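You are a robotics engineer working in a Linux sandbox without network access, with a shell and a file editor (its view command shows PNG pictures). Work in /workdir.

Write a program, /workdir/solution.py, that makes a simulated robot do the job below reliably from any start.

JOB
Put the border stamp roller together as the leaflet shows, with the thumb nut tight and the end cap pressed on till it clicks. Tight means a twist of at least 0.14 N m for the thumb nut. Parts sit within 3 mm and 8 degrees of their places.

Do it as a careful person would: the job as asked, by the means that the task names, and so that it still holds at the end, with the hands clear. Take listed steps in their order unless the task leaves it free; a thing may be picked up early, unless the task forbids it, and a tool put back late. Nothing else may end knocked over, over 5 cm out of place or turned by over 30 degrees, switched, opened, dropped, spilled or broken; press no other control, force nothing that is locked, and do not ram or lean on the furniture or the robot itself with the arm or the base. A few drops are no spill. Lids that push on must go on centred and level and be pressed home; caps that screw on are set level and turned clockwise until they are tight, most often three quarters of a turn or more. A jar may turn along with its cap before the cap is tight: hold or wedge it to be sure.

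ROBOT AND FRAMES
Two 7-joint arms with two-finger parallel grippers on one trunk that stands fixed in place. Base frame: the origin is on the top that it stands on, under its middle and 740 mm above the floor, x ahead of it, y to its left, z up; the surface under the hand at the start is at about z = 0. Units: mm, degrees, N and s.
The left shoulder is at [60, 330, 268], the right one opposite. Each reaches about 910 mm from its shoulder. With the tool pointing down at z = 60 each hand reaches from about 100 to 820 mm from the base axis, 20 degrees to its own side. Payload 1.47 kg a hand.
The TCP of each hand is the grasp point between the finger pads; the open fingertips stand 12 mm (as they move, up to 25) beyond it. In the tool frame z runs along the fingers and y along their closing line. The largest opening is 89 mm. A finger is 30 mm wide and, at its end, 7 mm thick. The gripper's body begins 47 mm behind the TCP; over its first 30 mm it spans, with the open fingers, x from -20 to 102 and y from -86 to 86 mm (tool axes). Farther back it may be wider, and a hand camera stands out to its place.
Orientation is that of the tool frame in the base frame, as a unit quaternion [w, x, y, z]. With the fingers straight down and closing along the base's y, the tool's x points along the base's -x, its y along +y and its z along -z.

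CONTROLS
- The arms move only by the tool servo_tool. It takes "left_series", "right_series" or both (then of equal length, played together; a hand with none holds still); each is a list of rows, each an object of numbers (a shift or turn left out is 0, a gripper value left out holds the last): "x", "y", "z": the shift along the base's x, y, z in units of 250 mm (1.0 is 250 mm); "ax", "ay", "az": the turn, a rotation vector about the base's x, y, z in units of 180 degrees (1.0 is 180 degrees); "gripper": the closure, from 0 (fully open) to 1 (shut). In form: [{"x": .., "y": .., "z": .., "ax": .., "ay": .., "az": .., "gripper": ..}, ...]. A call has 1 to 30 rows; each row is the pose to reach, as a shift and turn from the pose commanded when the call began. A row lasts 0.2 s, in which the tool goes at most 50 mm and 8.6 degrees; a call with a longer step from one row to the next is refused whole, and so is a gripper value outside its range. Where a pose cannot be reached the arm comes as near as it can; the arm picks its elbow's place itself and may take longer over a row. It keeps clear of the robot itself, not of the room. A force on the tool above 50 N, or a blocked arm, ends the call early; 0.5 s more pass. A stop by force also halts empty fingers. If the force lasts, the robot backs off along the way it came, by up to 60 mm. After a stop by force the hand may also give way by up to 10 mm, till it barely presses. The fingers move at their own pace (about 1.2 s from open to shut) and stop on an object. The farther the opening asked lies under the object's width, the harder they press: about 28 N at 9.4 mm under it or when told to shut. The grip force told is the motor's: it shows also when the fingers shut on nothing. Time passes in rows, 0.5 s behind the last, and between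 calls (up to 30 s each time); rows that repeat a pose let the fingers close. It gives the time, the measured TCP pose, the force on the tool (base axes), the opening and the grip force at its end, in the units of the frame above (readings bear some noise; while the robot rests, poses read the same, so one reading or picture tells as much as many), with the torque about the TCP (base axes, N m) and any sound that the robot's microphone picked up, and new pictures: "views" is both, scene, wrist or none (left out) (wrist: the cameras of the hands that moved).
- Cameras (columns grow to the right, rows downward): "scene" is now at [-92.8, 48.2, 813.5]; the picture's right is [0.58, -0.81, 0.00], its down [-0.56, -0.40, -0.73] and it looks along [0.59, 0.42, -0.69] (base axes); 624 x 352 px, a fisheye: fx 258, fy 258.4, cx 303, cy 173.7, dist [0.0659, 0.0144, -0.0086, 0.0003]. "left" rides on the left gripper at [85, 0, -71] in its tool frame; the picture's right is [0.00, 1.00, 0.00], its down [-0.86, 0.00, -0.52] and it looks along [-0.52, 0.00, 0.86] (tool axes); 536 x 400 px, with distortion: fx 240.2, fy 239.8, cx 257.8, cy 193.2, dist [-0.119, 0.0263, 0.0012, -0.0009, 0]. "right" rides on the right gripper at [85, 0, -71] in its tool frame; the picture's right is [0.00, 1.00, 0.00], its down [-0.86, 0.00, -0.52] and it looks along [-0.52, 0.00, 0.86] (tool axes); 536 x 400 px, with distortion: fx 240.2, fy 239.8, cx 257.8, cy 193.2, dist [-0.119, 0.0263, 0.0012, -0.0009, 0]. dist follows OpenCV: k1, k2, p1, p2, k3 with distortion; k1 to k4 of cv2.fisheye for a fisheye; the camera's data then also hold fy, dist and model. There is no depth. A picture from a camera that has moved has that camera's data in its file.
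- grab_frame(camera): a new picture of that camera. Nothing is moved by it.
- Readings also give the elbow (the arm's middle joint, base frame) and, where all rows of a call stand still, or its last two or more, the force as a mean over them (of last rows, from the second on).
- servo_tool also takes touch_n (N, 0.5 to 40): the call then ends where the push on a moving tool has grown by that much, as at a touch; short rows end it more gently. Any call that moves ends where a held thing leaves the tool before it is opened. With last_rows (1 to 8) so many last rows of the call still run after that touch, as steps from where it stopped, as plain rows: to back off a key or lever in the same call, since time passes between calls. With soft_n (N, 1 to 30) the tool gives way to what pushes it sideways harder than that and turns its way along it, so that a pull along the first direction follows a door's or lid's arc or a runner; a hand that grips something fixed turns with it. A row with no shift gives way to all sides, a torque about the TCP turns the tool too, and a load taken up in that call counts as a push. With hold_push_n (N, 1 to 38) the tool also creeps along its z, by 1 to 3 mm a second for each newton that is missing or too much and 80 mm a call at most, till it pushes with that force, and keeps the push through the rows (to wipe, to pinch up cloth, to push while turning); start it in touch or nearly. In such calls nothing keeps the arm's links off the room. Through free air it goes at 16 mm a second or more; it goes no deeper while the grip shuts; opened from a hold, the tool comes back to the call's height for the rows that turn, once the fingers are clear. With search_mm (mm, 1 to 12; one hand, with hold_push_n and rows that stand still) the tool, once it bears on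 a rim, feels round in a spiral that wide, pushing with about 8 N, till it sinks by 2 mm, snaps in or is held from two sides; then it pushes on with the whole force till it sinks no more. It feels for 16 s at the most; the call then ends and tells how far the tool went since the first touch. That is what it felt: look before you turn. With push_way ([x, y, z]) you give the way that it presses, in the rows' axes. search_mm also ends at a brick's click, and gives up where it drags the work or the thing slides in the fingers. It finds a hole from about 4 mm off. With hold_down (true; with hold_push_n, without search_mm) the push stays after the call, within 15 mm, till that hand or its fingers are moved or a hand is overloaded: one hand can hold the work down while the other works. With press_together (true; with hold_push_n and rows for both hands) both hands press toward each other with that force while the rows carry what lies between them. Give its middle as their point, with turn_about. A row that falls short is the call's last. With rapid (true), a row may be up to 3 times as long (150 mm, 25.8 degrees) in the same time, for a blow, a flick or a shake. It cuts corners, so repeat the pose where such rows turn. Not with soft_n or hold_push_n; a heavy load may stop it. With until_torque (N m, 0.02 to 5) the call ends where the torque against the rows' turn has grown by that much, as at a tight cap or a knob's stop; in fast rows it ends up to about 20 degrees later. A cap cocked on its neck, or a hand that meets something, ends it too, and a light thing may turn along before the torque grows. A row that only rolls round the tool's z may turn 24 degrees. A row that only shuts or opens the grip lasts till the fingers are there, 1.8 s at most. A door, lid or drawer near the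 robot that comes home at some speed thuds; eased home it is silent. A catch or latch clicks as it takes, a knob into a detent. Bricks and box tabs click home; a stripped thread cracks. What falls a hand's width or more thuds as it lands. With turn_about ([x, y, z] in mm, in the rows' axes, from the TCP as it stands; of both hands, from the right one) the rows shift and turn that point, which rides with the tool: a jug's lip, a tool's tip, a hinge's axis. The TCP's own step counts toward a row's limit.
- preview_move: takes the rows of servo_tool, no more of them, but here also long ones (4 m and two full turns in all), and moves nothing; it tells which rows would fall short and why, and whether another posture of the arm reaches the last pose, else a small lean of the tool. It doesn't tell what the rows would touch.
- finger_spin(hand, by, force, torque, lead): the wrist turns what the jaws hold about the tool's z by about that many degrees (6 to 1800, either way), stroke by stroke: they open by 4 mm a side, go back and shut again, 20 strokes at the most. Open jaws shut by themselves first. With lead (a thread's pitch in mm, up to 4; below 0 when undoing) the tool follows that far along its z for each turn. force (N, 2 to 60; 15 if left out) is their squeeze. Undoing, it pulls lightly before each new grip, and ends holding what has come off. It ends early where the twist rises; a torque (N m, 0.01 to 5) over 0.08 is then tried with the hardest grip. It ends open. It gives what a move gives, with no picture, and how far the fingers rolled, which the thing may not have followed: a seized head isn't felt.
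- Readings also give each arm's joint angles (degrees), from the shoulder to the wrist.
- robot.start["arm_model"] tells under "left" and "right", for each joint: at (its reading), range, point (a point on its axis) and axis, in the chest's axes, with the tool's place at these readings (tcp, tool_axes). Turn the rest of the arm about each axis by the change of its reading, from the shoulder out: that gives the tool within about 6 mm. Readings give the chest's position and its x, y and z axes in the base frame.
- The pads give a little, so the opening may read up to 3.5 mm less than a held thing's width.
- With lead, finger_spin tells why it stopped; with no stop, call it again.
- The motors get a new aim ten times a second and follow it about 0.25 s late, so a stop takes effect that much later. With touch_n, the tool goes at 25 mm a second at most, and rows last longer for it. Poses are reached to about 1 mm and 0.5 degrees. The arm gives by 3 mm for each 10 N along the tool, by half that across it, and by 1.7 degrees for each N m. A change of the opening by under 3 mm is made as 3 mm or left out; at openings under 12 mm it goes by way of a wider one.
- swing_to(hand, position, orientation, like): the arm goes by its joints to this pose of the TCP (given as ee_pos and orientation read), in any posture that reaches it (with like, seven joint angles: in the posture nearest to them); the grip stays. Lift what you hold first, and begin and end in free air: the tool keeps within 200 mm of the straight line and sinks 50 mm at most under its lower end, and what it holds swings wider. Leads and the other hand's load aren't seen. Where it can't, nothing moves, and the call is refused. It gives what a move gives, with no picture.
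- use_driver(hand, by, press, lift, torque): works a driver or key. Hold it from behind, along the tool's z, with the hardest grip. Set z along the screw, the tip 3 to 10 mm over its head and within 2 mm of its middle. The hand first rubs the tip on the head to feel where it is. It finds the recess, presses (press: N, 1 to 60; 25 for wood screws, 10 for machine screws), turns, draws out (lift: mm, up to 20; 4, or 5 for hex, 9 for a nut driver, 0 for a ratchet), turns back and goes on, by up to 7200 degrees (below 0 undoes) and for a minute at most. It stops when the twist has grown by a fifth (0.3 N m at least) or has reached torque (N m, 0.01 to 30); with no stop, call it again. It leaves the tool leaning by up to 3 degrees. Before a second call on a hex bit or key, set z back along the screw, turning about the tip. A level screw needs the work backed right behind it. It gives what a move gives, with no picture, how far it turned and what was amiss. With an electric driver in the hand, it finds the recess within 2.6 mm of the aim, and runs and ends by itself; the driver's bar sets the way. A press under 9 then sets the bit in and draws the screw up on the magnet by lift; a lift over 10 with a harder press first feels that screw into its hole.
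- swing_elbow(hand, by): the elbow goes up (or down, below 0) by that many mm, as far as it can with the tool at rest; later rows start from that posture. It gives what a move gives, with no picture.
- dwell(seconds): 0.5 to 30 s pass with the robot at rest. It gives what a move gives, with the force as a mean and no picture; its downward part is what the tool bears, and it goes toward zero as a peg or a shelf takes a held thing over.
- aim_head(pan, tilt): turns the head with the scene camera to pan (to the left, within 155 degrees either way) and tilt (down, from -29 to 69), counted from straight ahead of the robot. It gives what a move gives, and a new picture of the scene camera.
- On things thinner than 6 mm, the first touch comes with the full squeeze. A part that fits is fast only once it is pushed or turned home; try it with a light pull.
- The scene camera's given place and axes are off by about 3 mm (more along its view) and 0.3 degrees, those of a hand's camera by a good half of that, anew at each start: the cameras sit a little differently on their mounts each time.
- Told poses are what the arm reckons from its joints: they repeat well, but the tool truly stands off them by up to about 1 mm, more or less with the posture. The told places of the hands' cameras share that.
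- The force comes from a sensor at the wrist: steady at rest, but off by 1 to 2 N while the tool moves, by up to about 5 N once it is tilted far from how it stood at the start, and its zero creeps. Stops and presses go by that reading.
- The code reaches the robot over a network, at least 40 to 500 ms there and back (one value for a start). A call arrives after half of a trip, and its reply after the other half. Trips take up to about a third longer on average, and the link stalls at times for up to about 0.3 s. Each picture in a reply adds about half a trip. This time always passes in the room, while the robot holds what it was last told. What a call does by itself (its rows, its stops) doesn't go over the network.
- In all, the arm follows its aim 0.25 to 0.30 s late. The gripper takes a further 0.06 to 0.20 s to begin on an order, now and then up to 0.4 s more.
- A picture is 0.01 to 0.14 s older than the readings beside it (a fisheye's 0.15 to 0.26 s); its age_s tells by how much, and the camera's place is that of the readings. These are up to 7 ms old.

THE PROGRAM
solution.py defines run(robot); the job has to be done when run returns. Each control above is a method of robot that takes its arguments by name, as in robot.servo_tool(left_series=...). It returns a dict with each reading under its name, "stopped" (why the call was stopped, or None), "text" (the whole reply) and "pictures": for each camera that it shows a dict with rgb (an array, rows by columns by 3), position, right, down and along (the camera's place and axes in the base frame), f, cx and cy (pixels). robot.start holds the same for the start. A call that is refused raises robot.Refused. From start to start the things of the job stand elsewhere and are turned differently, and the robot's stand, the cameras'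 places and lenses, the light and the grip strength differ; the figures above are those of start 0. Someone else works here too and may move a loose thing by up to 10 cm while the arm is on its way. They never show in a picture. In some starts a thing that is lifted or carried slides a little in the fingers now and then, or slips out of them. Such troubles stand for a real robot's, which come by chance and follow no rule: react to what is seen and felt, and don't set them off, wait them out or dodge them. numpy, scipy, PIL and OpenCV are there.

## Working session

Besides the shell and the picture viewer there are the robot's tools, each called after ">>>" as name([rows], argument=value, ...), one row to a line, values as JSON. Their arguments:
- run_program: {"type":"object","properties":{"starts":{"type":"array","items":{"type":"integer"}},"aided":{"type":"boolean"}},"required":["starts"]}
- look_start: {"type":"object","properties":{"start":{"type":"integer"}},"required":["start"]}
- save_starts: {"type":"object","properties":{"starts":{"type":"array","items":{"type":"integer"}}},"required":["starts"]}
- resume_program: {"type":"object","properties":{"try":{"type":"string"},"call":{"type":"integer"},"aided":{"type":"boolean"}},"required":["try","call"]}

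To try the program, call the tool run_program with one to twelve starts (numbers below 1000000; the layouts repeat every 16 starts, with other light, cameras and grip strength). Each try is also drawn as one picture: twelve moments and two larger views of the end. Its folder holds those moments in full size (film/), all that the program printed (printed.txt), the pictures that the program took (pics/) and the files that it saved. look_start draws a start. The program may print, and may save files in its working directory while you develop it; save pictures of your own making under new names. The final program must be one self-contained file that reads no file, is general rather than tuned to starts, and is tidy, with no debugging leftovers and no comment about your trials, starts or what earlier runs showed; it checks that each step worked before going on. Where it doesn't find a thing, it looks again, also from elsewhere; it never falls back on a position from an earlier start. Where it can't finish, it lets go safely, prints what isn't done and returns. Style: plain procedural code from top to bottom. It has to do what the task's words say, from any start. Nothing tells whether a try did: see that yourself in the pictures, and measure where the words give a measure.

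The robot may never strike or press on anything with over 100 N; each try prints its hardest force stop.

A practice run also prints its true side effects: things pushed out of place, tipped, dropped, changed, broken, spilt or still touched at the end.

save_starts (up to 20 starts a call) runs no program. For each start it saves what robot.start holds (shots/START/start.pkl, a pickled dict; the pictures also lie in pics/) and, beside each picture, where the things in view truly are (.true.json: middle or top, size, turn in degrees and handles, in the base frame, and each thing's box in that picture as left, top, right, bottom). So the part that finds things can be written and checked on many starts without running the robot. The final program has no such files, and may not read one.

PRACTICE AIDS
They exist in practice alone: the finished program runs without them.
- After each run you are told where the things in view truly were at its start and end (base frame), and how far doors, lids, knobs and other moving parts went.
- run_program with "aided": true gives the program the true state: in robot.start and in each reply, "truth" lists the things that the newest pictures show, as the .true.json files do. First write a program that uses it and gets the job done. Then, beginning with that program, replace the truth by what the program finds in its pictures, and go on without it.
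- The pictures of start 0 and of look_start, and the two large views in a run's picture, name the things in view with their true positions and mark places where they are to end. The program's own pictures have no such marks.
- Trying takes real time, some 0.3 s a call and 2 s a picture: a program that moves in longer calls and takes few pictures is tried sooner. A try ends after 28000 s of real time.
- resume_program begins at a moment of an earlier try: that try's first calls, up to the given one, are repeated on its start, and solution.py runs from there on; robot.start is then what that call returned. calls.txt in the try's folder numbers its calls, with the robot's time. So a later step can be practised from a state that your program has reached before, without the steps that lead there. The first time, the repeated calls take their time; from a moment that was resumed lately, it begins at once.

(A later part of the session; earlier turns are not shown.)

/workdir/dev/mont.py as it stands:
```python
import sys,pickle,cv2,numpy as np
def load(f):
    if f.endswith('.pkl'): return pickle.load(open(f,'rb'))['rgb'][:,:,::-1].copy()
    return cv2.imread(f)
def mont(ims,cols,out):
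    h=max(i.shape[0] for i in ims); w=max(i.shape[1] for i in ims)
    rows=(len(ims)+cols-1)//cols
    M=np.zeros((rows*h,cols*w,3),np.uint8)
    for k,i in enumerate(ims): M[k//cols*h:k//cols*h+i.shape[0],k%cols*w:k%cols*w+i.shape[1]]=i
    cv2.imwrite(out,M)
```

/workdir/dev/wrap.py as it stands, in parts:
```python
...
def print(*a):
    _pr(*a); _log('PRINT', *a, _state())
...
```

```bash
cd /workdir && cat src/f_grasp.py
```

```text
# ---------------------------------------------------------------- taking up and putting down

def grips(part, tilt, underside):
    """Ways to hold a part whose foot points that far from down toward the heading.

    Each is (cost, lean, lean at which to put it down, shift toward the heading, TCP height);
    the plain grip of an upright part, fit for the axle, costs nothing.
    """
    tip, foot = fingertip(2 * part['radius']), tool_axes(0, tilt)[:, 2]
    middle = (underside + half_height(part, foot[2])) * UP
    band = middle - np.outer(np.arange(part['band'][0] + 0.25, part['band'][1], 0.5), foot)
    goals = [0.0] if part['sided'] else [0.0, 180.0]
    goals += [90.0, -90.0] if part['sided'] and abs(tilt) > 120 else []
    leans, gaps = (0, 12, -12, 22, -22, 32, -32, -45, -58), {2.0, 7.0, 12.0, part['gap']}
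    for lean, gap, shift in itertools.product(leans, gaps, range(-24, 25, 2)):
        axes = tool_axes(0, lean)
        position = np.array([shift, 0, underside + gap + 15 * abs(axes[2, 0])]) - tip * axes[:, 2]
        across, _, along = to_own((position, axes), band).T
        covered = 0.5 * np.sum((abs(across) < 13) & (along < tip) & (along > tip - 38))
        if covered < 3:
            continue
        goal = next((g for g in goals if LEAST_LEAN <= lean + wrap(g - tilt) <= MOST_LEAN), tilt)
        put_lean = lean + wrap(goal - tilt)
        down = -tool_axes(0, put_lean)[2]
        hang = to_own((position, axes), middle) @ down + half_height(part, np.cos(np.radians(goal)))
        fall = excess(tip * down[2] + 15 * abs(down[0]) + 1.5 - hang)
        cost = (20 + 1.5 * fall + 5 * excess(7 - covered) + 0.3 * excess(25 - covered)
                + 0.1 * (abs(shift) + abs(lean) + abs(put_lean)) + 45 * (goal not in goals))
        plain = tilt == lean == shift == 0 and gap == part['gap']
        yield 0.0 if plain else cost, lean, put_lean, position[0], position[2]


def plan_grip(name, pose, view):
    """The best grip on a loose part that keeps the hand off its neighbours."""
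    part, (middle, axes) = PARTS[name], pose
    heights = obstacles_near(view, name, pose)
    maps = [(heights, 8.0), (widened(heights, 2), 3.0), (widened(heights, 8), 0.8)]
    underside = excess(middle[2] - half_height(part, axes[2, 2]))
    tilt = np.degrees(np.arccos(axes[2, 2].clip(-1, 1)))
    if abs(axes[2, 2]) > 0.999:
        choices = [(round(tilt), np.arange(0, 360, 10) + hand()[1])]
    else:
        choices = [(tilt, [bearing(-axes[:, 2])]), (-tilt, [bearing(axes[:, 2])])]
    options = sorted(((grip, headings) for tilt, headings in choices
                      for grip in grips(part, tilt, underside)), key=lambda option: option[0][0])
    shut = hand_points(2 * part['radius'] + 1)
    bodies = {room: np.concatenate([shut[shut[:, 2] > 0], hand_points(2 * part['radius'] + room)])
              for room in (12, 6)}
    twist, best = present_twist(), dict(cost=np.inf)
    for (base, lean, put_lean, shift, height), headings in options:
        for heading in headings if base < best['cost'] else ():
            position = at_height(middle, height) + shift * unit(heading)
            cost = base + 4 * strain(position, heading, lean)
            cost += 0.02 * abs(twist_of(position, heading) - twist)
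            cost += sum(30 for place, its_heading, its_lean in job['tried grips']
                        if apart(place, middle) < 8 and abs(its_lean - lean) < 5
                        and abs(wrap(2 * (its_heading - heading))) < 50)
            for room, body in bodies.items() if cost < best['cost'] else ():
                points = to_base((position, tool_axes(heading, lean)), body)
                total = cost + (12 - room) + sum(weight * np.clip(depth_in(layer, points), 0, 12)
                                                 for layer, weight in maps)
                if total < best['cost']:
                    best = dict(cost=total, position=position, heading=heading, lean=lean,
                                put_lean=put_lean, room=room, plain=base == 0)
    return best


def close_on(name, width, pose, body, put_lean):
    """Shut the jaws on a thing and note how it lies in the hand."""
    set_jaws(width - 12)
    if not -3.6 < job['reading']['left_opening'] - width < 2.5:
        raise RuntimeError(f'the jaws did not close properly on the {name}')
    tool = tool_pose()
    job['held'] = dict(name=name, width=width, put_lean=put_lean,
                       body=to_own(tool, to_base(pose, body)),
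                       pose=(to_own(tool, pose[0]) * [1, 0, 1], tool[1].T @ pose[1]))


def held_pose():
    tool, (origin, axes) = tool_pose(), job['held']['pose']
    return to_base(tool, origin), tool[1] @ axes


def pick_up(name, pose, grip):
    part, position = PARTS[name], grip['position']
    width, reach = 2 * part['radius'], half_height(part, pose[1][2, 2])
    finger = to_base((position, tool_axes(grip['heading'], grip['lean'])), finger_points(width))
    above = position + (pose[0][2] + reach + 7 - finger[:, 2].min()) * UP
    confirmed = any(apart(place, pose[0]) < 2 for place, _, _ in job['tried grips'])
    job['tried grips'].append((pose[0], grip['heading'], grip['lean']))
    travel(above, grip['heading'], grip['lean'], opening=width + grip['room'])
    view, shapes = take_view(), [part_shape(name, pose[1])]
    seen = fit([view], shapes, pose, np.eye(6)[:2], (8, 5, 3))
    if not confirmed and (apart(seen[0], pose[0]) > 3.5 or agreement([view], shapes, seen) < 0.2):
        forget(name, pose[0])
        raise RuntimeError(f'the {name} is no longer where it was')
    settle_at(above, 0.6)
    if glide(position, 4, touch_n=4) and hand()[0][2] > position[2] + 2:
        raise RuntimeError(f'the fingers met something beside the {name}')
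    close_on(name, width, pose, part_body(name), grip['put_lean'])
    job['tried grips'].pop()
    forget(name, pose[0])
    if pose[0][2] - reach < 5:
        vacate(pose[0], part['radius'] + 3)


def free_spot(heights, lean):
    """A clear place within easy reach for the held thing: the hand's position and heading."""
    held, (origin, old_heading, _) = job['held'], hand()
    attitude = tool_axes(0, lean)
    pose = (attitude @ held['pose'][0], attitude @ held['pose'][1])
    if held['name'] == 'frame':
        spine = to_base(pose, grid([0, INNER_AXLE, 70, 100, 130, 160, 190], [0], [0]))
        rooms, slim = np.array([62, 45, 36, 36, 36, 40, 45]), 34
    else:
        spine, slim = pose[0][None], 0
        rooms = np.array([PARTS[held['name']]['radius'] + 42])
    blocked = heights.copy()
    for place, radius, _ in COLUMNS:
        stamp(blocked, place, radius, 99)
    room = clearance(blocked == 0)
    body = hand_points(held['width'] + 12)
    height = max(-(held['body'] @ attitude[2]).min(),
                 1.5 - (hand_points(held['width']) @ attitude[2]).min())
    spots = grid(np.arange(130, 480, 15), np.arange(-200, 800, 15), [height])
    heights, twist, options = widened(heights, 10), present_twist(), []
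    for heading in old_heading + np.arange(0, 360, 15):
        points = spots[:, None] + spine @ turn(heading * UP).T
        work = points[:, :2]
        swing = twist_of(spots, heading) - twist
        unhandy = excess(abs(apart(work, SHOULDER) - 400) - 125) + 2 * apart(kept_off(work), work)
        costs = (0.06 * apart(spots, origin) + 0.05 * abs(swing) + unhandy.max(1)
                 + 2 * excess(rooms - room[cells(points)]).max(1))
        for index in np.argsort(costs)[:25]:
            spot = spots[index]
            cost = costs[index] + 4 * strain(spot, heading, lean)
            cost += 4 * excess(depth_in(heights, to_base((spot, tool_axes(heading, lean)), body)))
            total = swing[index] + wrap(bearing(spot - SHOULDER) - bearing(origin - SHOULDER))
            for share in np.linspace(0.15, 0.85, 6) if slim else ():
                passing = (kept_off(origin + share * (spot - origin), (origin, spot))
                           + spine @ turn((old_heading + share * total) * UP).T)
                cost += 0.6 * excess(slim - room[cells(passing)].min())
                cost += sum(10 * excess(radius + 25 - apart(passing, place).min())
                            for place, radius, _ in COLUMNS)
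            options.append((cost, spot, heading, lean))
    return first_reachable(options, 16)[1:3]


def let_go(room=10):
    width, job['held'] = job['held']['width'], None
    set_jaws(width + room)


def put_down():
    """Stand the held thing on a clear place of the table."""
    name, lean = job['held']['name'], job['held']['put_lean']
    spot, heading = free_spot(obstacles(), lean)
    travel(spot + 16 * UP, heading, lean)
    glide(spot - 0.5 * UP, 4, touch_n=5)
    place = to_base(held_pose(), [50, 0, 8] if name == 'frame' else [0, 0, 0])
    let_go(14)
    job['sightings'][name].append((1.2, place))
    rise(60)


def fetch(name):
    """Get a part into the plain upright grip, first moving or turning it over where need be."""
    for _ in range(6):
        pose, views = find_part(name)
        grip = plan_grip(name, pose, views[0])
        pick_up(name, pose, grip)
        if grip['plain']:
            return
        put_down()
    raise RuntimeError(f'the {name} would not stand upright')


def frame_is_handy():
    """Whether the arm can work on the frame where it stands; a laden frame gets some leeway."""
    axles = to_base(job['frame'], [(0, 0, 0), (INNER_AXLE, 0, 0)])
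    leeway = 25 if job['mounted'] else 0
    return (apart(kept_off(axles), axles).max() < 1 + leeway
            and apart(axles, SHOULDER).max() < 580 + leeway
            and obstacles()[patch(axles[0], 90 - leeway / 2)[0]].max() < 110)


def frame_grips():
    """Ways to hold the frame: by its bracket or, at some cost, by a bare axle."""
    frame, heights = job['frame'], widened(obstacles(), 8)
    holds = [(0, BRACKET, 33, (0, 180), range(-42, 19, 6))]
    holds += [(80, axle, 45, range(0, 360, 15), range(-54, 31, 12)) for axle in (0.0, INNER_AXLE)
              if all(step[1] != axle for step in job['mounted'])]
    for base, x, height, swings, leans in holds:
        body = hand_points(THICKNESS[x] + 22)
        for heading, lean in itertools.product(bearing(frame[1][:, 0]) + np.array(swings), leans):
            axes = tool_axes(heading, lean)
            position = to_base(frame, [x, 0, height]) - 8 * axes[:, 2]
            depth = depth_in(heights, to_base((position, axes), body[body[:, 2] < -25]))
            cost = base + 4 * strain(position, heading, lean) + 4 * excess(4 + depth)
            yield cost + 0.3 * abs(lean), position, heading, lean, THICKNESS[x]


def move_frame():
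    """Carry the frame to where the arm can work on it."""
    frame = job['frame']
    _, position, heading, lean, width = first_reachable(frame_grips(), 50)
    travel(position + 50 * UP, heading, lean, opening=width + 22)
    settle_at(at_height(position, hand()[0][2]), 1.5)
    if glide(position, 5, touch_n=5):
        raise RuntimeError('the fingers met something beside the frame')
    plate = grid(range(-20, 101, 12), [-20, 0, 20], [0])
    handle = grid(range(103, 200, 12), [-10, 10], [24])
    close_on('frame', width, frame, np.concatenate([plate, handle]), lean)
    job['frame'], job['sightings']['frame'] = None, []
    for x in range(0, int(HANDLE_END), 8):
        vacate(to_base(frame, [x, 0, 0]), 27)
    put_down()


def ready_frame():
    if job['frame'] is None:
        find_frame()
    while job['carries'] < 5 and not frame_is_handy():
        job['carries'] += 1
        move_frame()
        find_frame()
```

```bash
cd /workdir && cat src/g_job.py
```

```text
# ---------------------------------------------------------------- assembling

def held_underside():
    return held_pose()[0][2] - PARTS[job['held']['name']]['height'] / 2


def over_axle(axle, height):
    """The hand position that centres the held part on an axle, with its underside this high."""
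    middle = to_base(job['frame'], [axle, 0, height + PARTS[job['held']['name']]['height'] / 2])
    return middle - tool_axes(*job['attitude']) @ job['held']['pose'][0]


def slide_in_hand(view):
    """How far the held part is plainly seen to have shifted in the fingers since it was gripped."""
    pose, shapes, axes = held_pose(), [part_shape(job['held']['name'], np.eye(3))], tool_pose()[1]
    seen = fit([view], shapes, pose, np.hstack([axes.T[:2], np.zeros((2, 3))]), (12, 8, 4, 2))
    return abs((seen[0] - pose[0]) @ axes[:, 0]) * (agreement([view], shapes, seen) > 0.55)


def feel_for_axle(radius):
    """Rub the part lightly round a spiral, out and in again, so that its hole finds the axle."""
    share = np.linspace(0, 1, 24)
    shifts = unit(1080 * share) * (radius * np.sin(0.95 * np.pi * share) ** 0.7)[:, None]
    servo([row(shift) for shift in shifts - np.outer(0.6 + 0.6 * share, UP)])


def frame_in_place():
    pose, quality = fit_frame(take_view(), job['frame'])
    return apart(pose[0], job['frame'][0]) < 3 and quality > 0.4


def thread_on(step):
    """Lower the held part onto its axle; tells whether it went on."""
    name, axle, safely_on, seat = step
    if slide_in_hand(check_frame(axle)) > 2.5 and name != 'spacer':
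        raise RuntimeError(f'the {name} has shifted in the fingers')
    travel(over_axle(axle, AXLE_TIP + 8), job['attitude'][0])
    settle_at(over_axle(axle, AXLE_TIP + 8))
    if not frame_in_place():
        return False
    aim = over_axle(axle, seat + 0.5)
    neighbours = obstacles()
    window, points = patch(aim, 30)
    neighbours[window][apart(points, aim) < 30] = 0
    fingers = to_base((aim, tool_axes(*job['attitude'])), hand_points(job['held']['width'] + 10))
    depth = min(seat + 0.5 + excess(depth_in(neighbours, fingers)), max(seat, safely_on - 12))
    for radius in (1.8, 1.8, 2.6, 3.4, None):
        glide(hand()[0] + (depth - held_underside()) * UP, 4, touch_n=3)
        if held_underside() < safely_on:
            return True
        if radius:
            feel_for_axle(radius)
    glide(hand()[0] + (AXLE_TIP + 12 - held_underside()) * UP, 6)
    return False


def push_for(force):
    """The shift of the aim that bears down with this force. The arm gives outward under load."""
    position = hand()[0]
    sink = force * (0.22 + apart(position, SHOULDER) / 1500)
    return -sink * (UP + 0.7 * unit(bearing(position - SHOULDER)))


def press(force, pushed):
    """Bear straight down with this force; gives the shift of the aim so far."""
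    for _ in range(5):
        felt = np.array(job['reading']['left_wrist_force']) - job['force zero']
        if abs(felt[2] - force) < 3 and np.hypot(*felt[:2]) < 4:
            break
        shift = push_for(np.clip(force - felt[2], -12, 12)) + 0.35 * at_height(felt, 0)
        if servo([row(share * shift) for share in (0.33, 0.67, 1, 1)]):
            raise RuntimeError('the press was stopped')
        pushed = pushed + shift
    return pushed


def ease_off(pushed):
    servo([row(-share * pushed) for share in (0.33, 0.67, 1)])


def screw_rows(angle, pace):
    """Rows that turn the nut clockwise and follow its thread down."""
    return [row(-turned * THREAD_PITCH / 360 * UP, -turned * UP)
            for turned in np.linspace(0, angle, int(np.ceil(angle / pace)) + 1)[1:]]


def nut_grip():
    """The hand's height for gripping the nut where it now is on its thread."""
    nut = PARTS['thumb nut']
    return (THREAD_START - min(job['nut turned'], THREAD_TURN) * THREAD_PITCH / 360
            + nut['gap'] + fingertip(2 * nut['radius']))


def regrip_nut(height):
    """Open, wind the wrist back by whole flats of the nut and grip it again at this height."""
    width = 2 * PARTS['thumb nut']['radius']
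    angle, lift = 30 * ((158 - present_twist()) // 30), (height - hand()[0][2]) * UP
    back = [row(lift, turned * UP) for turned in np.linspace(0, angle, int(abs(angle) / 23) + 2)]
    servo([row(opening=width + 9)] + back + [row(lift, angle * UP, width - 12)])
    if abs(job['reading']['left_opening'] - width) > 3:
        raise RuntimeError('the thumb nut is not between the fingers')
    job['force zero'] = np.array(job['reading']['left_wrist_force'])


def run_nut_down():
    """Spin the nut to just short of its seat; a light push keeps the frame from turning along."""
    while job['nut turned'] < THREAD_TURN - 75:
        regrip_nut(nut_grip())
        start, pushed = present_twist(), press(11, np.zeros(3))
        stroke = min(start + 155, THREAD_TURN - 60 - job['nut turned'])
        if servo(screw_rows(stroke, 23), until_torque=0.12):
            job['nut turned'] += start - present_twist()
            return
        job['nut turned'] += stroke
        ease_off(pushed)


def tighten_nut():
    """Turn the nut in small steps; gives the twist it bore beyond the drag of idle turning.

    The fingertips bear on the top wheel, which spins freely, and so hold the frame to the table;
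    they bear harder if the twist is slow to grow, as it is when the frame turns along.
    """
    regrip_nut(nut_grip() - 4.5)
    zero, pushed = job['reading']['left_wrist_torque'][2], np.zeros(3)
    twists, stiff_steps = [0.0], 0
    while min(twists[-2:]) < 1.3 * TIGHT and stiff_steps < 11 and present_twist() > -145:
        force = 35 if stiff_steps < 6 else 42
        pushed = press(force, pushed)
        angle = 10.0 if twists[-1] < 0.05 else 4.0 if twists[-1] < 1.3 * TIGHT else 2.0
        rows = screw_rows(angle, 5)
        if servo(rows + 2 * rows[-1:]):
            raise RuntimeError('the turn of the thumb nut was stopped')
        job['nut turned'] += angle
        twist = job['reading']['left_wrist_torque'][2] - zero
        if len(job['drags']) < 3:
            job['drags'].append(np.clip(twist, 0.0, 0.12) / force)
        twists.append(twist - force * np.median(job['drags']))
        stiff_steps += twists[-1] > 0.07
    ease_off(pushed)
    return np.mean(sorted(twists)[-2:])


def screw_nut_home():
    opening = 2 * PARTS['thumb nut']['radius'] + 9
    ready_frame()
    check_frame(0.0)
    grip = to_base(job['frame'], [0, 0, nut_grip()])
    travel(grip + 22 * UP, job['attitude'][0], opening=opening)
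    settle_at(grip + 22 * UP)
    if not frame_in_place() or glide(grip, 4, touch_n=4):
        raise RuntimeError('the fingers did not get round the thumb nut')
    settle_at(grip)
    run_nut_down()
    twist = tighten_nut()
    set_jaws(opening)
    rise(30)
    if twist < 1.15 * TIGHT or job['nut turned'] < THREAD_TURN - 540:
        raise RuntimeError('the thumb nut is not tight on its seat')
    print(f'The thumb nut bore a twist of {twist:.2f} N m.')
    persist(1, check_frame, 0.0)


def clicked():
    return any('snap' in sound or 'click' in sound for sound in job['sounds'])


def press_cap():
    """Press on the cap's dome with the shut fingertips until it clicks."""
    if not clicked():
        ready_frame()
        check_frame(INNER_AXLE)
        cap = to_base(job['frame'], home(STEPS[-1]))
        dome = cap + (PARTS['end cap']['height'] / 2 + fingertip(0)) * UP
        travel(dome + 10 * UP, job['attitude'][0], opening=0.0)
        settle_at(dome + 10 * UP)
        job['force zero'] = np.array(job['reading']['left_wrist_force'])
        if not (frame_in_place() and glide(dome - 3 * UP, 2, touch_n=3)):
            raise RuntimeError('the fingertips did not meet the end cap')
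        pushed = np.zeros(3)
        for force in (12, 22, 32, 38, 43):
            if not clicked():
                pushed = press(force, pushed)
        ease_off(pushed)
        rise(20)
    if not clicked():
        raise RuntimeError('the end cap did not click')


def is_mounted(step):
    """Look whether a step's part sits in its place on the axle."""
    name, axle = step[:2]
    before = job['frame']
    job['mounted'].append(step)
    try:
        view = check_frame(axle)
    except RuntimeError:
        job['frame'] = before
        return False
    finally:
        job['mounted'].pop()
    covers = [part_body(later[0], 1.0) + home(later) - home(step)
              for later in job['mounted'][STEPS.index(step) + 1:]]
    shapes, place = [part_shape(name, np.eye(3), covers=covers)], to_base(job['frame'], home(step))
    seen = fit([view], shapes, (place, np.eye(3)), np.eye(6)[:2], (5, 3, 2))
    return apart(seen[0], place) < 2.5 and agreement([view], shapes, seen) > 0.4


def mount(step):
    name = step[0]
    if not (job['released'] is step and is_mounted(step)):
        ready_frame()
        fetch(name)
        job['sounds'].clear()
        job['released'] = step
        if not (thread_on(step) or thread_on(step)):
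            raise RuntimeError(f'the {name} did not go onto its axle')
        let_go()
        glide(at_height(hand()[0], LOOK_HEIGHT))
        if not is_mounted(step):
            raise RuntimeError(f'the {name} does not sit in its place')
    job['mounted'].append(step)
    forget(name, to_base(job['frame'], home(step)))


def inspect():
    for step in STEPS[-2:]:
        if not is_mounted(step):
            raise RuntimeError(f'the {step[0]} is not centred on its axle')


def recover():
    """Free the hand, lift it clear and see how things stand around it."""
    if not job['held'] and job['reading']['left_gripper_force'] > 5:
        set_jaws(job['reading']['left_opening'] + 10)
    place = at_height(hand()[0], 0)
    glide(at_height(place, max(hand()[0][2], LOOK_HEIGHT)))
    unwind_arm(60)
    if job['held']:
        put_down()
    look_around(place)
    if job['frame'] is not None and apart(place, to_base(job['frame'], [90, 0, 0])) < 250:
        check_frame(0.0)


def persist(tries, action, *arguments):
    """Try an action until it works; tells whether it did."""
    for _ in range(tries):
        try:
            if job['upset']:
                recover()
            job['upset'] = False
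            action(*arguments)
            return True
        except (RuntimeError, ValueError, job['robot'].Refused) as trouble:
            print(f'Setback: {trouble}.')
            job['upset'] = True
    return False


def withdraw():
    """Leave the hand empty and clear of the work."""
    if job['held']:
        glide(at_height(hand()[0], 20), 4, touch_n=3)
        let_go()
    rise(90)


def run(robot):
    names = ['frame', *PARTS]
    job.clear()
    job.update({'robot': robot, 'reading': robot.start, 'sounds': [], 'upset': False,
                'mount': np.zeros(6), 'table tones': [], 'surveys': 0,
                'ground': np.full(MAP_SHAPE, 255, np.uint8),
                'sightings': {name: [] for name in names}, 'misses': {name: [] for name in names},
                'searches': dict.fromkeys(names, 0), 'tried grips': [],
                'frame': None, 'carries': 0, 'held': None, 'released': None, 'mounted': [],
                'nut turned': 0.0, 'drags': []})
    job['attitude'] = hand()[1:]
    persist(2, park_right_arm)
    persist(2, survey)
    persist(4, calibrate)
    tasks = [(f'fitting the {step[0]}', 12, mount, step) for step in STEPS]
    tasks.insert(6, ('tightening the thumb nut', 6, screw_nut_home))
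    tasks += [('pressing the end cap on', 6, press_cap), ('passing the last check', 2, inspect)]
    while tasks and persist(*tasks[0][1:]):
        tasks.pop(0)
    if not persist(2, withdraw):
        job['upset'] = False
        persist(1, withdraw)
    print('Not done: ' + ', '.join(task[0] for task in tasks) + '.' if tasks
          else 'The roller is put together.')
```

```bash
cd /workdir && cat dev/off.py dev/show.py dev/init.py; ls runs/040_start100 | head -30; grep -n "PRINT\|===\|! " runs/040_start100/log.txt | cut -c1-260 | head -60
```

```text
import glob,pickle,sys,time,numpy as np
np.set_printoptions(precision=2, suppress=True, linewidth=200)
for f in sorted(glob.glob('/workdir/src/[a-z]_*.py')): exec(compile(open(f).read(),f,'exec'))
if 'tool_pose' not in globals():
    def tool_pose(): r=job['reading']; return np.array(r['left_ee_pos'],float),Rotation.from_quat(r['left_orientation'],scalar_first=True).as_matrix()
def frame_at(place, heading): return at_height(place, 0.0), turn(heading * UP)
def reset(): job.update({'table tones':[],'mount':np.zeros(6),'mounted':[]})
def vw(f):
    d=pickle.load(open(f,'rb')); job['reading']=d['state']; v=make_view(d,d['state']['left_opening']); v['truth']=d['truth']; v['rgb']=d['rgb']; return v
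runs=sorted(glob.glob('/workdir/runs/009_*')+glob.glob('/workdir/runs/010_*'),key=lambda r:int(r.split('start')[1])%16)
TN={'green wheel':'green','yellow wheel':'yellow','blue wheel':'blue','spacer':'spacer','thumb nut':'thumb','ink roller':'ink','end cap':'end','frame':'frame'}
PAL=np.array([(120,170,120),(0,200,0),(0,230,230),(60,140,200),(90,110,160),(0,0,220),(110,20,20),(255,120,0),(240,220,160),(140,140,0),(255,255,255),(20,20,20),(255,0,255),(90,90,90)],np.uint8)
from mont import mont
def V(run,n):
    f=glob.glob('/workdir/runs/%s/v%03d.pkl'%(run,n))[0]
    d=pickle.load(open(f,'rb')); d['rgb']=cv2.imdecode(d['png'],1); job['reading']=d['state']; job.update(d['job'])
    v=make_view(d,d['state']['left_opening']); v['truth']=d['truth']; v['rgb']=d['rgb']; v['bgr']=d['rgb'][...,::-1].copy(); v['state']=d['state']; return v
def crop(v,p,r=60,s=3,img=None,shapes=(),pose=None):
    u=project(v,np.array(p,float)); img=v['bgr'] if img is None else img
    M=np.array([[s,0,(r-u[0])*s],[0,s,(r-u[1])*s]]); o=cv2.warpAffine(img,M,(2*r*s,2*r*s),flags=cv2.INTER_CUBIC if img is v['bgr'] else cv2.INTER_NEAREST)
    for sh in shapes:
        pts,_=outline(v,pose,sh[1],60)
        for q in (project(v,to_base(pose,pts))-u+r)*s: cv2.circle(o,tuple(int(round(c)) for c in q),1,(0,0,255),-1)
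    return o
def T(v,name): return [t for t in v['truth'] if TN[name] in t['name']]
import re,os
def pairs(pat='01[36]_*'):
    out=[]
    for r in sorted(glob.glob('/workdir/runs/'+pat)):
        st={}
        for f in sorted(glob.glob(r+'/v*.pkl')):
            d=pickle.load(open(f,'rb')); st[int(f[-7:-4])]=(np.array(d['state']['left_ee_pos']),np.array(d['right']),d['truth'],d['job'])
        for n in st:
            if n+1 not in st: continue
            (p,a,_,j),(q,b,tr,_)=st[n],st[n+1]
            if not(40<apart(p,q)<80 and a@b>0.999 and q[2]<175 and j['mount'].any() and not j['held']): continue
            c=[(apart(t['centre'],q),nm,t) for t in tr for nm in PARTS if TN[nm] in t['name']]
            if c and min(c,key=lambda e:e[0])[0]<(95 if apart(kept_off(q*1.0+0),SHOULDER)<240 or apart(q,(0,0))<195 else 15):
                _,nm,t=min(c,key=lambda e:e[0]); out.append((os.path.basename(r),n,nm,t))
    return out
import json
def P(run,i,opening=89.0):
    d=glob.glob('/workdir/runs/'+run)[0]
    fs=sorted(glob.glob(d+'/pics/*_left.png'),key=lambda f:int(f.split('/')[-1].split('_')[0]))[1:]
    p=json.load(open(fs[i][:-3]+'json')); bgr=cv2.imread(fs[i]); p['rgb']=bgr[...,::-1]
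    A=np.column_stack([p[k] for k in('right','down','along')])@np.array([[0,1,0],[-.857,0,-.515],[-.515,0,.857]])
    job['reading']={'left_ee_pos':np.array(p['position'])-A@[85,0,-71],'left_orientation':Rotation.from_matrix(A).as_quat(scalar_first=True),'left_opening':opening,'left_joint angles':[0]*7}
    v=make_view(p,opening); v['bgr']=bgr; return v
def fresh():
    names=['frame',*PARTS]
    job.update({'sounds': [], 'upset': False,'mount': np.zeros(6), 'table tones': [], 'surveys': 0,'ground': np.full(MAP_SHAPE, 255, np.uint8),
      'sightings': {name: [] for name in names}, 'misses': {name: [] for name in names},'searches': dict.fromkeys(names, 0), 'tried grips': [],
      'frame': None, 'held': None, 'released': None, 'mounted': []})
exec(open('/workdir/dev/off.py').read())
ims=[]
lab='-l' in sys.argv
for a in sys.argv[1:]:
    if a=='-l': continue
    r,ns=a.split(':'); r='%03d_start%s'%(int(r.split('_')[0]),r.split('_')[1])
    for n in ns.split(','):
        v=V(r,int(n)); im=v['bgr'].copy(); cv2.putText(im,a.split(':')[0]+' V'+n,(5,385),0,0.6,(0,0,255),2); ims.append(im)
        if lab: ims.append(PAL[v['colours']])
c=4 if len(ims)>6 or lab and len(ims)>2 else min(3,len(ims))
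mont([cv2.resize(i,(402,300),interpolation=cv2.INTER_AREA) if c==4 else i for i in ims],c,'/tmp/m.png')

def _init(robot):
    names = ['frame', *PARTS]
    job.update({'robot': robot, 'reading': robot.start, 'sounds': [], 'upset': False,
                'mount': np.zeros(6), 'table tones': [], 'surveys': 0,
                'ground': np.full(MAP_SHAPE, 255, np.uint8),
                'sightings': {name: [] for name in names}, 'misses': {name: [] for name in names},
                'searches': dict.fromkeys(names, 0), 'tried grips': [],
                'frame': None, 'carries': 0, 'held': None, 'released': None, 'mounted': [],
                'nut turned': 0.0, 'drags': []})
calls.txt
film
film.png
job128.pkl
job148.pkl
job187.pkl
job200.pkl
job214.pkl
job227.pkl
job258.pkl
job289.pkl
job320.pkl
job333.pkl
job342.pkl
job353.pkl
job36.pkl
job366.pkl
job379.pkl
job66.pkl
job95.pkl
log.txt
pics
printed.txt
solution.py
v001.pkl
v002.pkl
v003.pkl
v004.pkl
v005.pkl
v006.pkl
1:   0.0 #2 ! swing_to [] [74, -32, -51, 125, -25, 78, -147]
6:  37.6 #36 === MOUNT (green wheel 0.00 58.00 6.00)
18:  68.0 #66 === MOUNT (spacer 0.00 58.00 20.00)
25:  87.3 #87 PRINT Setback: TEST DROP of the spacer. ([320.0 133.0 119.7] -210.60 -0.06) F[-0.1 0.0 0.2] Tz0.00 w35.6 J[52, -19, -16, 155, -7, 43, 12]
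28:  92.7 #95 === MOUNT (spacer 0.00 58.00 20.00)
46: 128.1 #128 === MOUNT (yellow wheel 0.00 58.00 30.00)
51: 139.9 #143 ! servo_tool ['stopped in row 7 (left hand): the held thing left the tool; the commanded pose is now the measured one'] [54, 14, -15, 120, 5, 46, 5]
52: 141.8 #143 PRINT Setback: the yellow wheel slipped out of the fingers. ([446.8 18.8 116.1] -210.74 -0.30) F[0.0 0.0 0.1] Tz0.01 w39.5 J[54, 14, -15, 120, 5, 46, 5]
54: 145.8 #148 === MOUNT (yellow wheel 0.00 58.00 30.00)
69: 179.8 #187 === MOUNT (spacer 0.00 58.00 44.00)
70: 183.1 #193 PRINT Setback: the spacer is not plain to see where it was expected. ([308.0 156.6 121.6] -210.85 -0.22) F[-0.4 -0.1 0.2] Tz0.00 w88.9 J[50, -25, -16, 159, -10, 45, 12]
73: 187.9 #200 === MOUNT (spacer 0.00 58.00 44.00)
76: 192.6 #207 PRINT Setback: the spacer is not plain to see where it was expected. ([242.3 128.3 121.8] 68.97 0.35) F[-0.4 0.2 0.0] Tz0.00 w88.9 J[72, -34, -26, 164, -20, 49, -48]
80: 198.3 #214 === MOUNT (spacer 0.00 58.00 44.00)
81: 201.8 #220 PRINT Setback: the spacer is not plain to see where it was expected. ([411.7 134.2 122.9] -210.85 -0.22) F[-0.2 0.1 0.0] Tz0.01 w88.9 J[49, -4, -20, 140, -2, 44, 0]
84: 207.0 #227 === MOUNT (spacer 0.00 58.00 44.00)
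86: 225.4 #251 PRINT Setback: the spacer is not plain to see where it was expected. ([386.0 125.6 121.8] -143.89 0.07) F[-0.4 0.5 0.4] Tz0.00 w88.9 J[36, -7, -4, 143, -1, 43, 69]
89: 231.5 #258 === MOUNT (spacer 0.00 58.00 44.00)
91: 250.4 #282 PRINT Setback: the spacer is not plain to see where it was expected. ([351.7 105.3 121.4] 76.60 0.00) F[-0.1 0.3 0.3] Tz0.01 w88.9 J[74, -12, -36, 147, -10, 44, -58]
94: 256.5 #289 === MOUNT (spacer 0.00 58.00 44.00)
96: 275.9 #313 PRINT Setback: the spacer is not plain to see where it was expected. ([327.1 230.4 122.3] -173.81 0.11) F[-0.2 0.1 0.1] Tz0.01 w88.9 J[40, -30, -20, 162, -14, 47, 37]
99: 281.1 #320 === MOUNT (spacer 0.00 58.00 44.00)
100: 285.9 #326 PRINT Setback: the spacer is not plain to see where it was expected. ([267.6 220.4 121.4] -121.02 0.56) F[-0.2 0.0 0.3] Tz0.01 w88.9 J[30, -42, -3, 170, -2, 52, 88]
103: 291.6 #333 === MOUNT (spacer 0.00 58.00 44.00)
104: 291.6 #335 ! servo_tool ['the left forearm leant on something, up to 126 N', 'hardest press of base, trunk or arm so far: 123 N', 'stopped in row 17 (left hand): the arm was blocked (forearm on something outside); the commanded pose is now the measured on
105: 297.0 #335 PRINT Setback: the hand was stopped on its way. ([275.6 234.6 121.0] 26.24 0.16) F[0.1 1.2 0.0] Tz0.01 w88.9 J[66, -54, -46, 168, -41, 64, -98]
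106: 297.0 #336   ! servo_tool ['the left forearm leant on something, up to 40 N', 'hardest press of base, trunk or arm so far: 123 N'] [67, -56, -46, 168, -42, 65, -96]
107: 297.8 #338   ! servo_tool ['the left forearm leant on something, up to 81 N', 'hardest press of base, trunk or arm so far: 123 N'] [68, -59, -34, 151, -29, 84, -102]
108: 300.8 #341   ! servo_tool ['hardest press of base, trunk or arm so far: 123 N'] [46, -34, -8, 166, -6, 49, 13]
111: 305.0 #342 === MOUNT (spacer 0.00 58.00 44.00)
112: 305.0 #344 ! servo_tool ['hardest press of base, trunk or arm so far: 123 N'] [68, 30, 4, 94, -3, 56, 12]
113: 307.9 #347 ! servo_tool ['hardest press of base, trunk or arm so far: 123 N'] [69, 44, 4, 71, -3, 65, 13]
114: 309.3 #348 PRINT Setback: the spacer is not plain to see where it was expected. ([267.0 -295.7 121.9] -240.67 0.16) F[-0.1 0.3 -0.1] Tz0.00 w88.9 J[69, 44, 4, 71, -3, 65, 13]
115: 309.3 #349   ! servo_tool ['hardest press of base, trunk or arm so far: 123 N'] [69, 44, 4, 72, -3, 65, 13]
116: 310.3 #351   ! servo_tool ['hardest press of base, trunk or arm so far: 123 N'] [71, 32, 0, 70, 0, 77, 40]
120: 312.1 #353 === MOUNT (spacer 0.00 58.00 44.00)
121: 312.1 #355 ! servo_tool ['hardest press of base, trunk or arm so far: 123 N'] [44, -36, -20, 166, -15, 49, 7]
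122: 315.6 #358 ! servo_tool ['hardest press of base, trunk or arm so far: 123 N'] [49, -18, -22, 153, -10, 44, 4]
123: 317.8 #359 PRINT Setback: the spacer is not plain to see where it was expected. ([358.5 178.7 123.4] -210.85 0.04) F[-0.3 0.4 0.1] Tz0.01 w88.9 J[49, -18, -22, 153, -10, 44, 4]
124: 317.8 #360   ! servo_tool ['hardest press of base, trunk or arm so far: 123 N'] [49, -18, -22, 153, -10, 44, 3]
125: 318.8 #362   ! servo_tool ['hardest press of base, trunk or arm so far: 123 N'] [48, -33, -18, 144, -10, 69, 6]
126: 321.2 #365   ! servo_tool ['hardest press of base, trunk or arm so far: 123 N'] [51, -35, -13, 166, -10, 49, 16]
129: 322.9 #366 === MOUNT (spacer 0.00 58.00 44.00)
130: 322.9 #368 ! servo_tool ['hardest press of base, trunk or arm so far: 123 N'] [20, -42, 0, 171, 0, 52, 89]
131: 326.5 #371 ! servo_tool ['hardest press of base, trunk or arm so far: 123 N'] [6, -43, -14, 170, -11, 53, 72]
132: 328.1 #372 PRINT Setback: the spacer is not plain to see where it was expected. ([294.1 350.8 122.4] -111.03 0.38) F[-0.1 0.0 0.0] Tz0.00 w88.9 J[6, -43, -14, 170, -11, 53, 72]
133: 328.1 #373   ! servo_tool ['hardest press of base, trunk or arm so far: 123 N'] [7, -43, -13, 170, -12, 53, 73]
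134: 329.1 #375   ! servo_tool ['hardest press of base, trunk or arm so far: 123 N'] [10, -51, -8, 155, -7, 76, 76]
135: 330.4 #378   ! servo_tool ['hardest press of base, trunk or arm so far: 123 N'] [50, -35, -13, 166, -10, 49, 16]
138: 334.0 #379 === MOUNT (spacer 0.00 58.00 44.00)
139: 334.0 #381 ! servo_tool ['hardest press of base, trunk or arm so far: 123 N'] [65, -48, -39, 168, -33, 58, -85]
140: 338.0 #384 ! servo_tool ['hardest press of base, trunk or arm so far: 123 N'] [73, -46, -29, 170, -26, 56, -74]
141: 339.3 #385 PRINT Setback: the spacer is not plain to see where it was expected. ([218.7 157.1 121.5] 39.15 0.51) F[-0.4 0.4 0.0] Tz0.00 w88.9 J[73, -46, -29, 170, -26, 56, -74]
142: 339.3 #386   ! servo_tool ['hardest press of base, trunk or arm so far: 123 N'] [73, -47, -30, 169, -25, 56, -74]
143: 340.3 #388   ! servo_tool ['hardest press of base, trunk or arm so far: 123 N'] [74, -55, -24, 154, -19, 80, -77]
144: 341.7 #391   ! servo_tool ['hardest press of base, trunk or arm so far: 123 N'] [47, -34, -9, 166, -6, 48, 13]
147: 345.8 #393 ! servo_tool ['hardest press of base, trunk or arm so far: 123 N'] [48, -43, -8, 155, -6, 68, 13]
148: 347.6 #393 PRINT Not done: fitting the spacer, fitting the blue wheel, fitting the thumb nut, tightening the thumb nut, fitting the ink roller, fitting the end cap, pressing the end cap on, passing the last check. ([263.3 165.9 212.4] -210.96 -0.03) F[-0.
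```

```bash
cd /workdir && grep -l "leant" runs/*/log.txt runs/*/printed.txt runs/*/calls.txt 2>/dev/null | head; sed -n 103,108p runs/040_start100/log.txt | cut -c1-420; sed -n 334,340p runs/040_start100/calls.txt | cut -c1-300; ls dev; python3 - <<'E'
import pickle,glob,numpy as np
s=pickle.load(open(glob.glob('/workdir/shots/*/start.pkl')[0],'rb'))
print(s['arm_model']['left'])
print(s['text'][:1500])
E
```

```text
runs/019_start79/log.txt
runs/040_start100/log.txt
 291.6 #333 === MOUNT (spacer 0.00 58.00 44.00)
 291.6 #335 ! servo_tool ['the left forearm leant on something, up to 126 N', 'hardest press of base, trunk or arm so far: 123 N', 'stopped in row 17 (left hand): the arm was blocked (forearm on something outside); the commanded pose is now the measured one'] [66, -54, -46, 168, -41, 64, -98]
 297.0 #335 PRINT Setback: the hand was stopped on its way. ([275.6 234.6 121.0] 26.24 0.16) F[0.1 1.2 0.0] Tz0.01 w88.9 J[66, -54, -46, 168, -41, 64, -98]
 297.0 #336   ! servo_tool ['the left forearm leant on something, up to 40 N', 'hardest press of base, trunk or arm so far: 123 N'] [67, -56, -46, 168, -42, 65, -96]
 297.8 #338   ! servo_tool ['the left forearm leant on something, up to 81 N', 'hardest press of base, trunk or arm so far: 123 N'] [68, -59, -34, 151, -29, 84, -102]
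 300.8 #341   ! servo_tool ['hardest press of base, trunk or arm so far: 123 N'] [46, -34, -8, 166, -6, 49, 13]
334 292.0 s preview_move
335 297.0 s servo_tool
336 297.8 s servo_tool
337 298.0 s preview_move
338 300.8 s servo_tool
339 300.9 s grab_frame
340 301.1 s preview_move
cal1.py
cal2.npy
cam.py
drop.py
e1.py
e2.py
e3.py
e4.py
e5.py
e6.py
e7.py
e8.py
e9.py
ed.py
exp1.py
exp2.py
exp_data.py
exp_nut.py
exp_nut2.py
exp_see.py
geo1.py
ik.py
init.py
lay.pkl
lay.py
lib0.py
lib1.py
lib2.py
lib3.py
mk.sh
mont.py
nut.py
off.py
pairs.pkl
pics.py
show.py
t1.py
t10.py
t11.py
t12.py
t13.py
t2.py
t3.py
t4.py
t5.py
t6.py
t7.py
t8.py
t9.py
v1.py
wrap.py
{'at': [-65.02, -22.69, 45.01, 121.61, 16.47, 75.42, 153.5], 'range': [[-175.0, 175.0], [-116.0, 118.0], [-175.0, 175.0], [-3.0, 181.0], [-175.0, 175.0], [-95.0, 178.0], [-175.0, 175.0]], 'point': [[60.0, 330.0, 0.0], [60.0, 330.0, 0.0], [12.3, 227.5, 270.4], [60.4, 242.9, 284.7], [383.4, 379.8, 270.6], [383.4, 379.8, 270.6], [451.5, 413.7, 173.6]], 'axis': [[0.0, 0.0, -1.0], [-0.9064, 0.4223, 0.0], [0.1629, 0.3497, -0.9226], [-0.3654, 0.89, 0.2728], [-0.8659, -0.4325, 0.2513], [-0.4472, 0.8944, -0.0018], [-0.0012, 0.0014, 1.0]], 'slides': [False, False, False, False, False, False, False], 'tcp': [451.7, 413.5, 23.8], 'tool_axes': [[-1.0, -0.0012, -0.0012], [-0.0012, 1.0, -0.0014], [0.0012, -0.0014, -1.0]]}
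t: 0.0
left_ee_pos: [451.8, 413.4, 291.9]
left_orientation: [0.001, -0.001, 1.0, -0.001]
left_wrist_force: [0.0, 0.0, 0.0]
left_wrist_torque: [0.0, 0.0, 0.0]
left_opening: 88.8
left_gripper_force: 0.0
left_joint angles: [-65.0, -22.7, 45.0, 121.6, 16.5, 75.4, 153.5]
left_elbow: [59.9, 243.0, 553.0]
right_ee_pos: [387.0, -57.8, 278.2]
right_orientation: [0.0, 0.0, 1.0, 0.0]
right_wrist_force: [0.0, 0.0, 0.0]
right_wrist_torque: [0.0, 0.0, 0.0]
right_opening: 88.8
right_gripper_force: 0.0
right_joint angles: [35.9, -10.0, 3.6, 119.4, 0.7, 70.6, -140.8]
right_elbow: [57.9, -327.0, 566.0]
chest position: [0.0, -0.0, 268.0]
chest axes: [[1.0, -0.0002, 0.0], [0.0002, 1.0, 0.0], [0.0, 0.0, 1.0]]
head pan, tilt: [46.9, 68.8]
```

View /workdir/runs/040_start100/film.png

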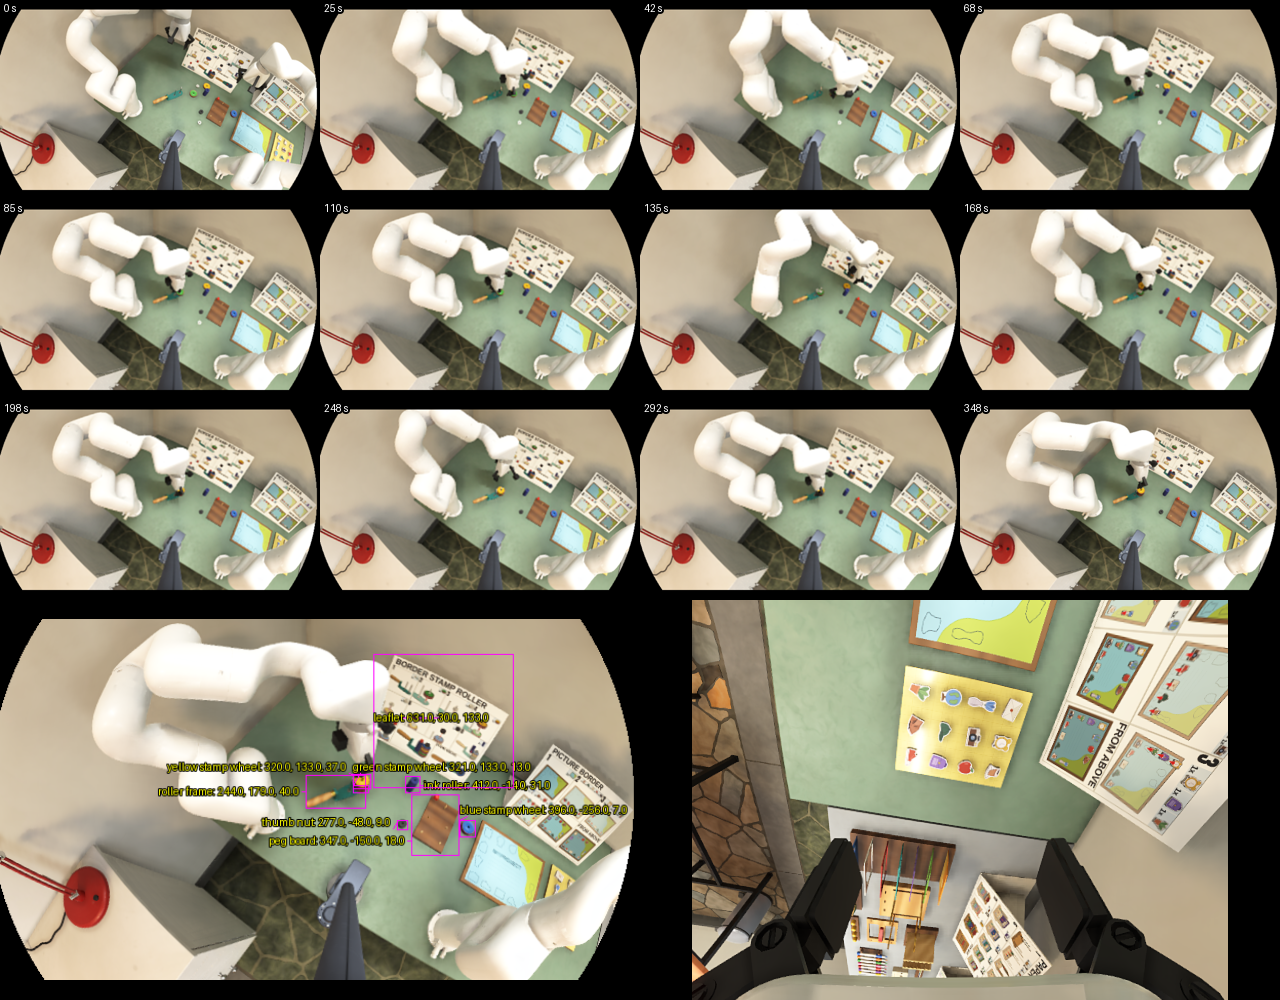

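```bash
cd /workdir; cat dev/ik.py | head -60; grep -n "leant" runs/019_start79/log.txt | cut -c1-400 | head -5; cat dev/lay.py | head -30
```

```text
exec(open('/workdir/dev/off.py').read())
m=pickle.load(open(glob.glob('/workdir/shots/*/start.pkl')[0],'rb'))['arm_model']['left']
def fk(q):
    R=np.eye(3); t=np.zeros(3); P=[]
    for a,p,ax,qq in zip(m['at'],m['point'],m['axis'],q):
        P.append(R@np.array(p)+t+[0,0,268]); r=turn(np.array(ax)*(qq-a)); t=t+R@(np.array(p)-r@np.array(p)); R=R@r
    return R@np.array(m['tcp'])+t+[0,0,268], R@np.array(m['tool_axes']).T, np.array(P)
def ik(p,A,q):
    def e(x):
        a,b,_=fk(x); return np.concatenate([a-p,3*Rotation.from_matrix(b@A.T).as_rotvec(degrees=True),[0.3*x[2]]])
    r=least_squares(e,q); return r.x,np.abs(r.fun[:6]).max()
if __name__=='__main__':
  print(fk([4,-22,-2,174,28,44,-145])[0])
  for reach in (260,380):
    for lean in (-58,32):
        o=[]
        for tw in (0,60,90,120,140,160,175):
            p=at_height(SHOULDER+reach*unit(0),40); q=np.array([0,0,0,140,0,40,tw*1.0])
            for l in np.linspace(0,lean,6): q,err=ik(p,tool_axes(180+tw,l),q)
            o.append('tw%d:%s%s'%(tw,np.delete(q,2).round().astype(int).tolist(),'!' if err>1 else ''))
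        print(reach,lean,' '.join(o))
234: 542.8 #435   ! servo_tool ['the left forearm leant on something, up to 24 N'] [-29, 73, 66, 142, -27, 16, -79]
236: 544.3 #436   ! servo_tool ['the left forearm leant on something, up to 20 N'] [-29, 73, 67, 142, -27, 16, -79]
237: 545.5 #437   ! servo_tool ['the left forearm leant on something, up to 12 N'] [-34, 69, 76, 144, -24, 20, -74]
from cam import *; from mont import mont
import re
def unit(a): return np.array([np.cos(np.radians(a)), np.sin(np.radians(a))])
runs=sorted(glob.glob('/workdir/runs/009_*')+glob.glob('/workdir/runs/010_*'),key=lambda r:int(r.split('start')[1])%16)
col=dict(green=(0,220,0),yellow=(0,220,255),blue=(255,120,0),spacer=(255,255,255),thumb=(0,0,0),ink=(120,20,20),end=(0,0,255))
ims=[]; LAY={}
for r in runs:
    seen={}
    for f in sorted(glob.glob(r+'/s[0-9].pkl')):
        for t in ld(f)['truth']: seen.setdefault((t['name'],*(np.array(t['centre'][:2])//30 if t['name'] in('spacer','leaflet') else ())),t)
    n=int(r.split('start')[1])%16; LAY[n]=list(seen.values())
    im=np.full((250,400,3),(150,180,150),np.uint8); P=lambda p:(int((800-p[1])/3),int((680-p[0])/3))
    cv2.circle(im,P((60,330)),21,(230,230,230),-1); cv2.circle(im,P((60,330)),75,(90,90,90),1)
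    for t in sorted(seen.values(),key=lambda t:-t['size'][0]):
        c=np.array(t['centre'][:2]); k=t['name'].split()[0]
        if k in col: cv2.circle(im,P(c),int(t['size'][0]/6),col[k],-1)
        elif k=='roller':
            u=unit(t['yaw']); cv2.line(im,P(c+89*u),P(c),(130,130,0),13); cv2.line(im,P(c-105*u),P(c-10*u),(60,140,220),7)
            print(n,'axle r',np.linalg.norm(c+89*u-[60,330]).round(),'inner',np.linalg.norm(c+47.5*u-[60,330]).round(),'bracket',np.linalg.norm(c-8*u-[60,330]).round(),c+89*u,t['yaw'])
        else:
            u=unit(t['yaw']); v=unit(t['yaw']+90); cv2.fillPoly(im,[np.array([P(c+a*u*t['size'][0]/2+b*v*t['size'][1]/2) for a,b in((1,1),(1,-1),(-1,-1),(-1,1))])],(220,220,220) if k=='leaflet' else (50,90,150))
    cv2.putText(im,str(n),(5,240),0,0.7,(0,0,0),2); im[0]=0; im[:,0]=0; ims.append(im)
mont(ims,4,'/tmp/m.png'); pickle.dump(LAY,open('lay.pkl','wb'))
```

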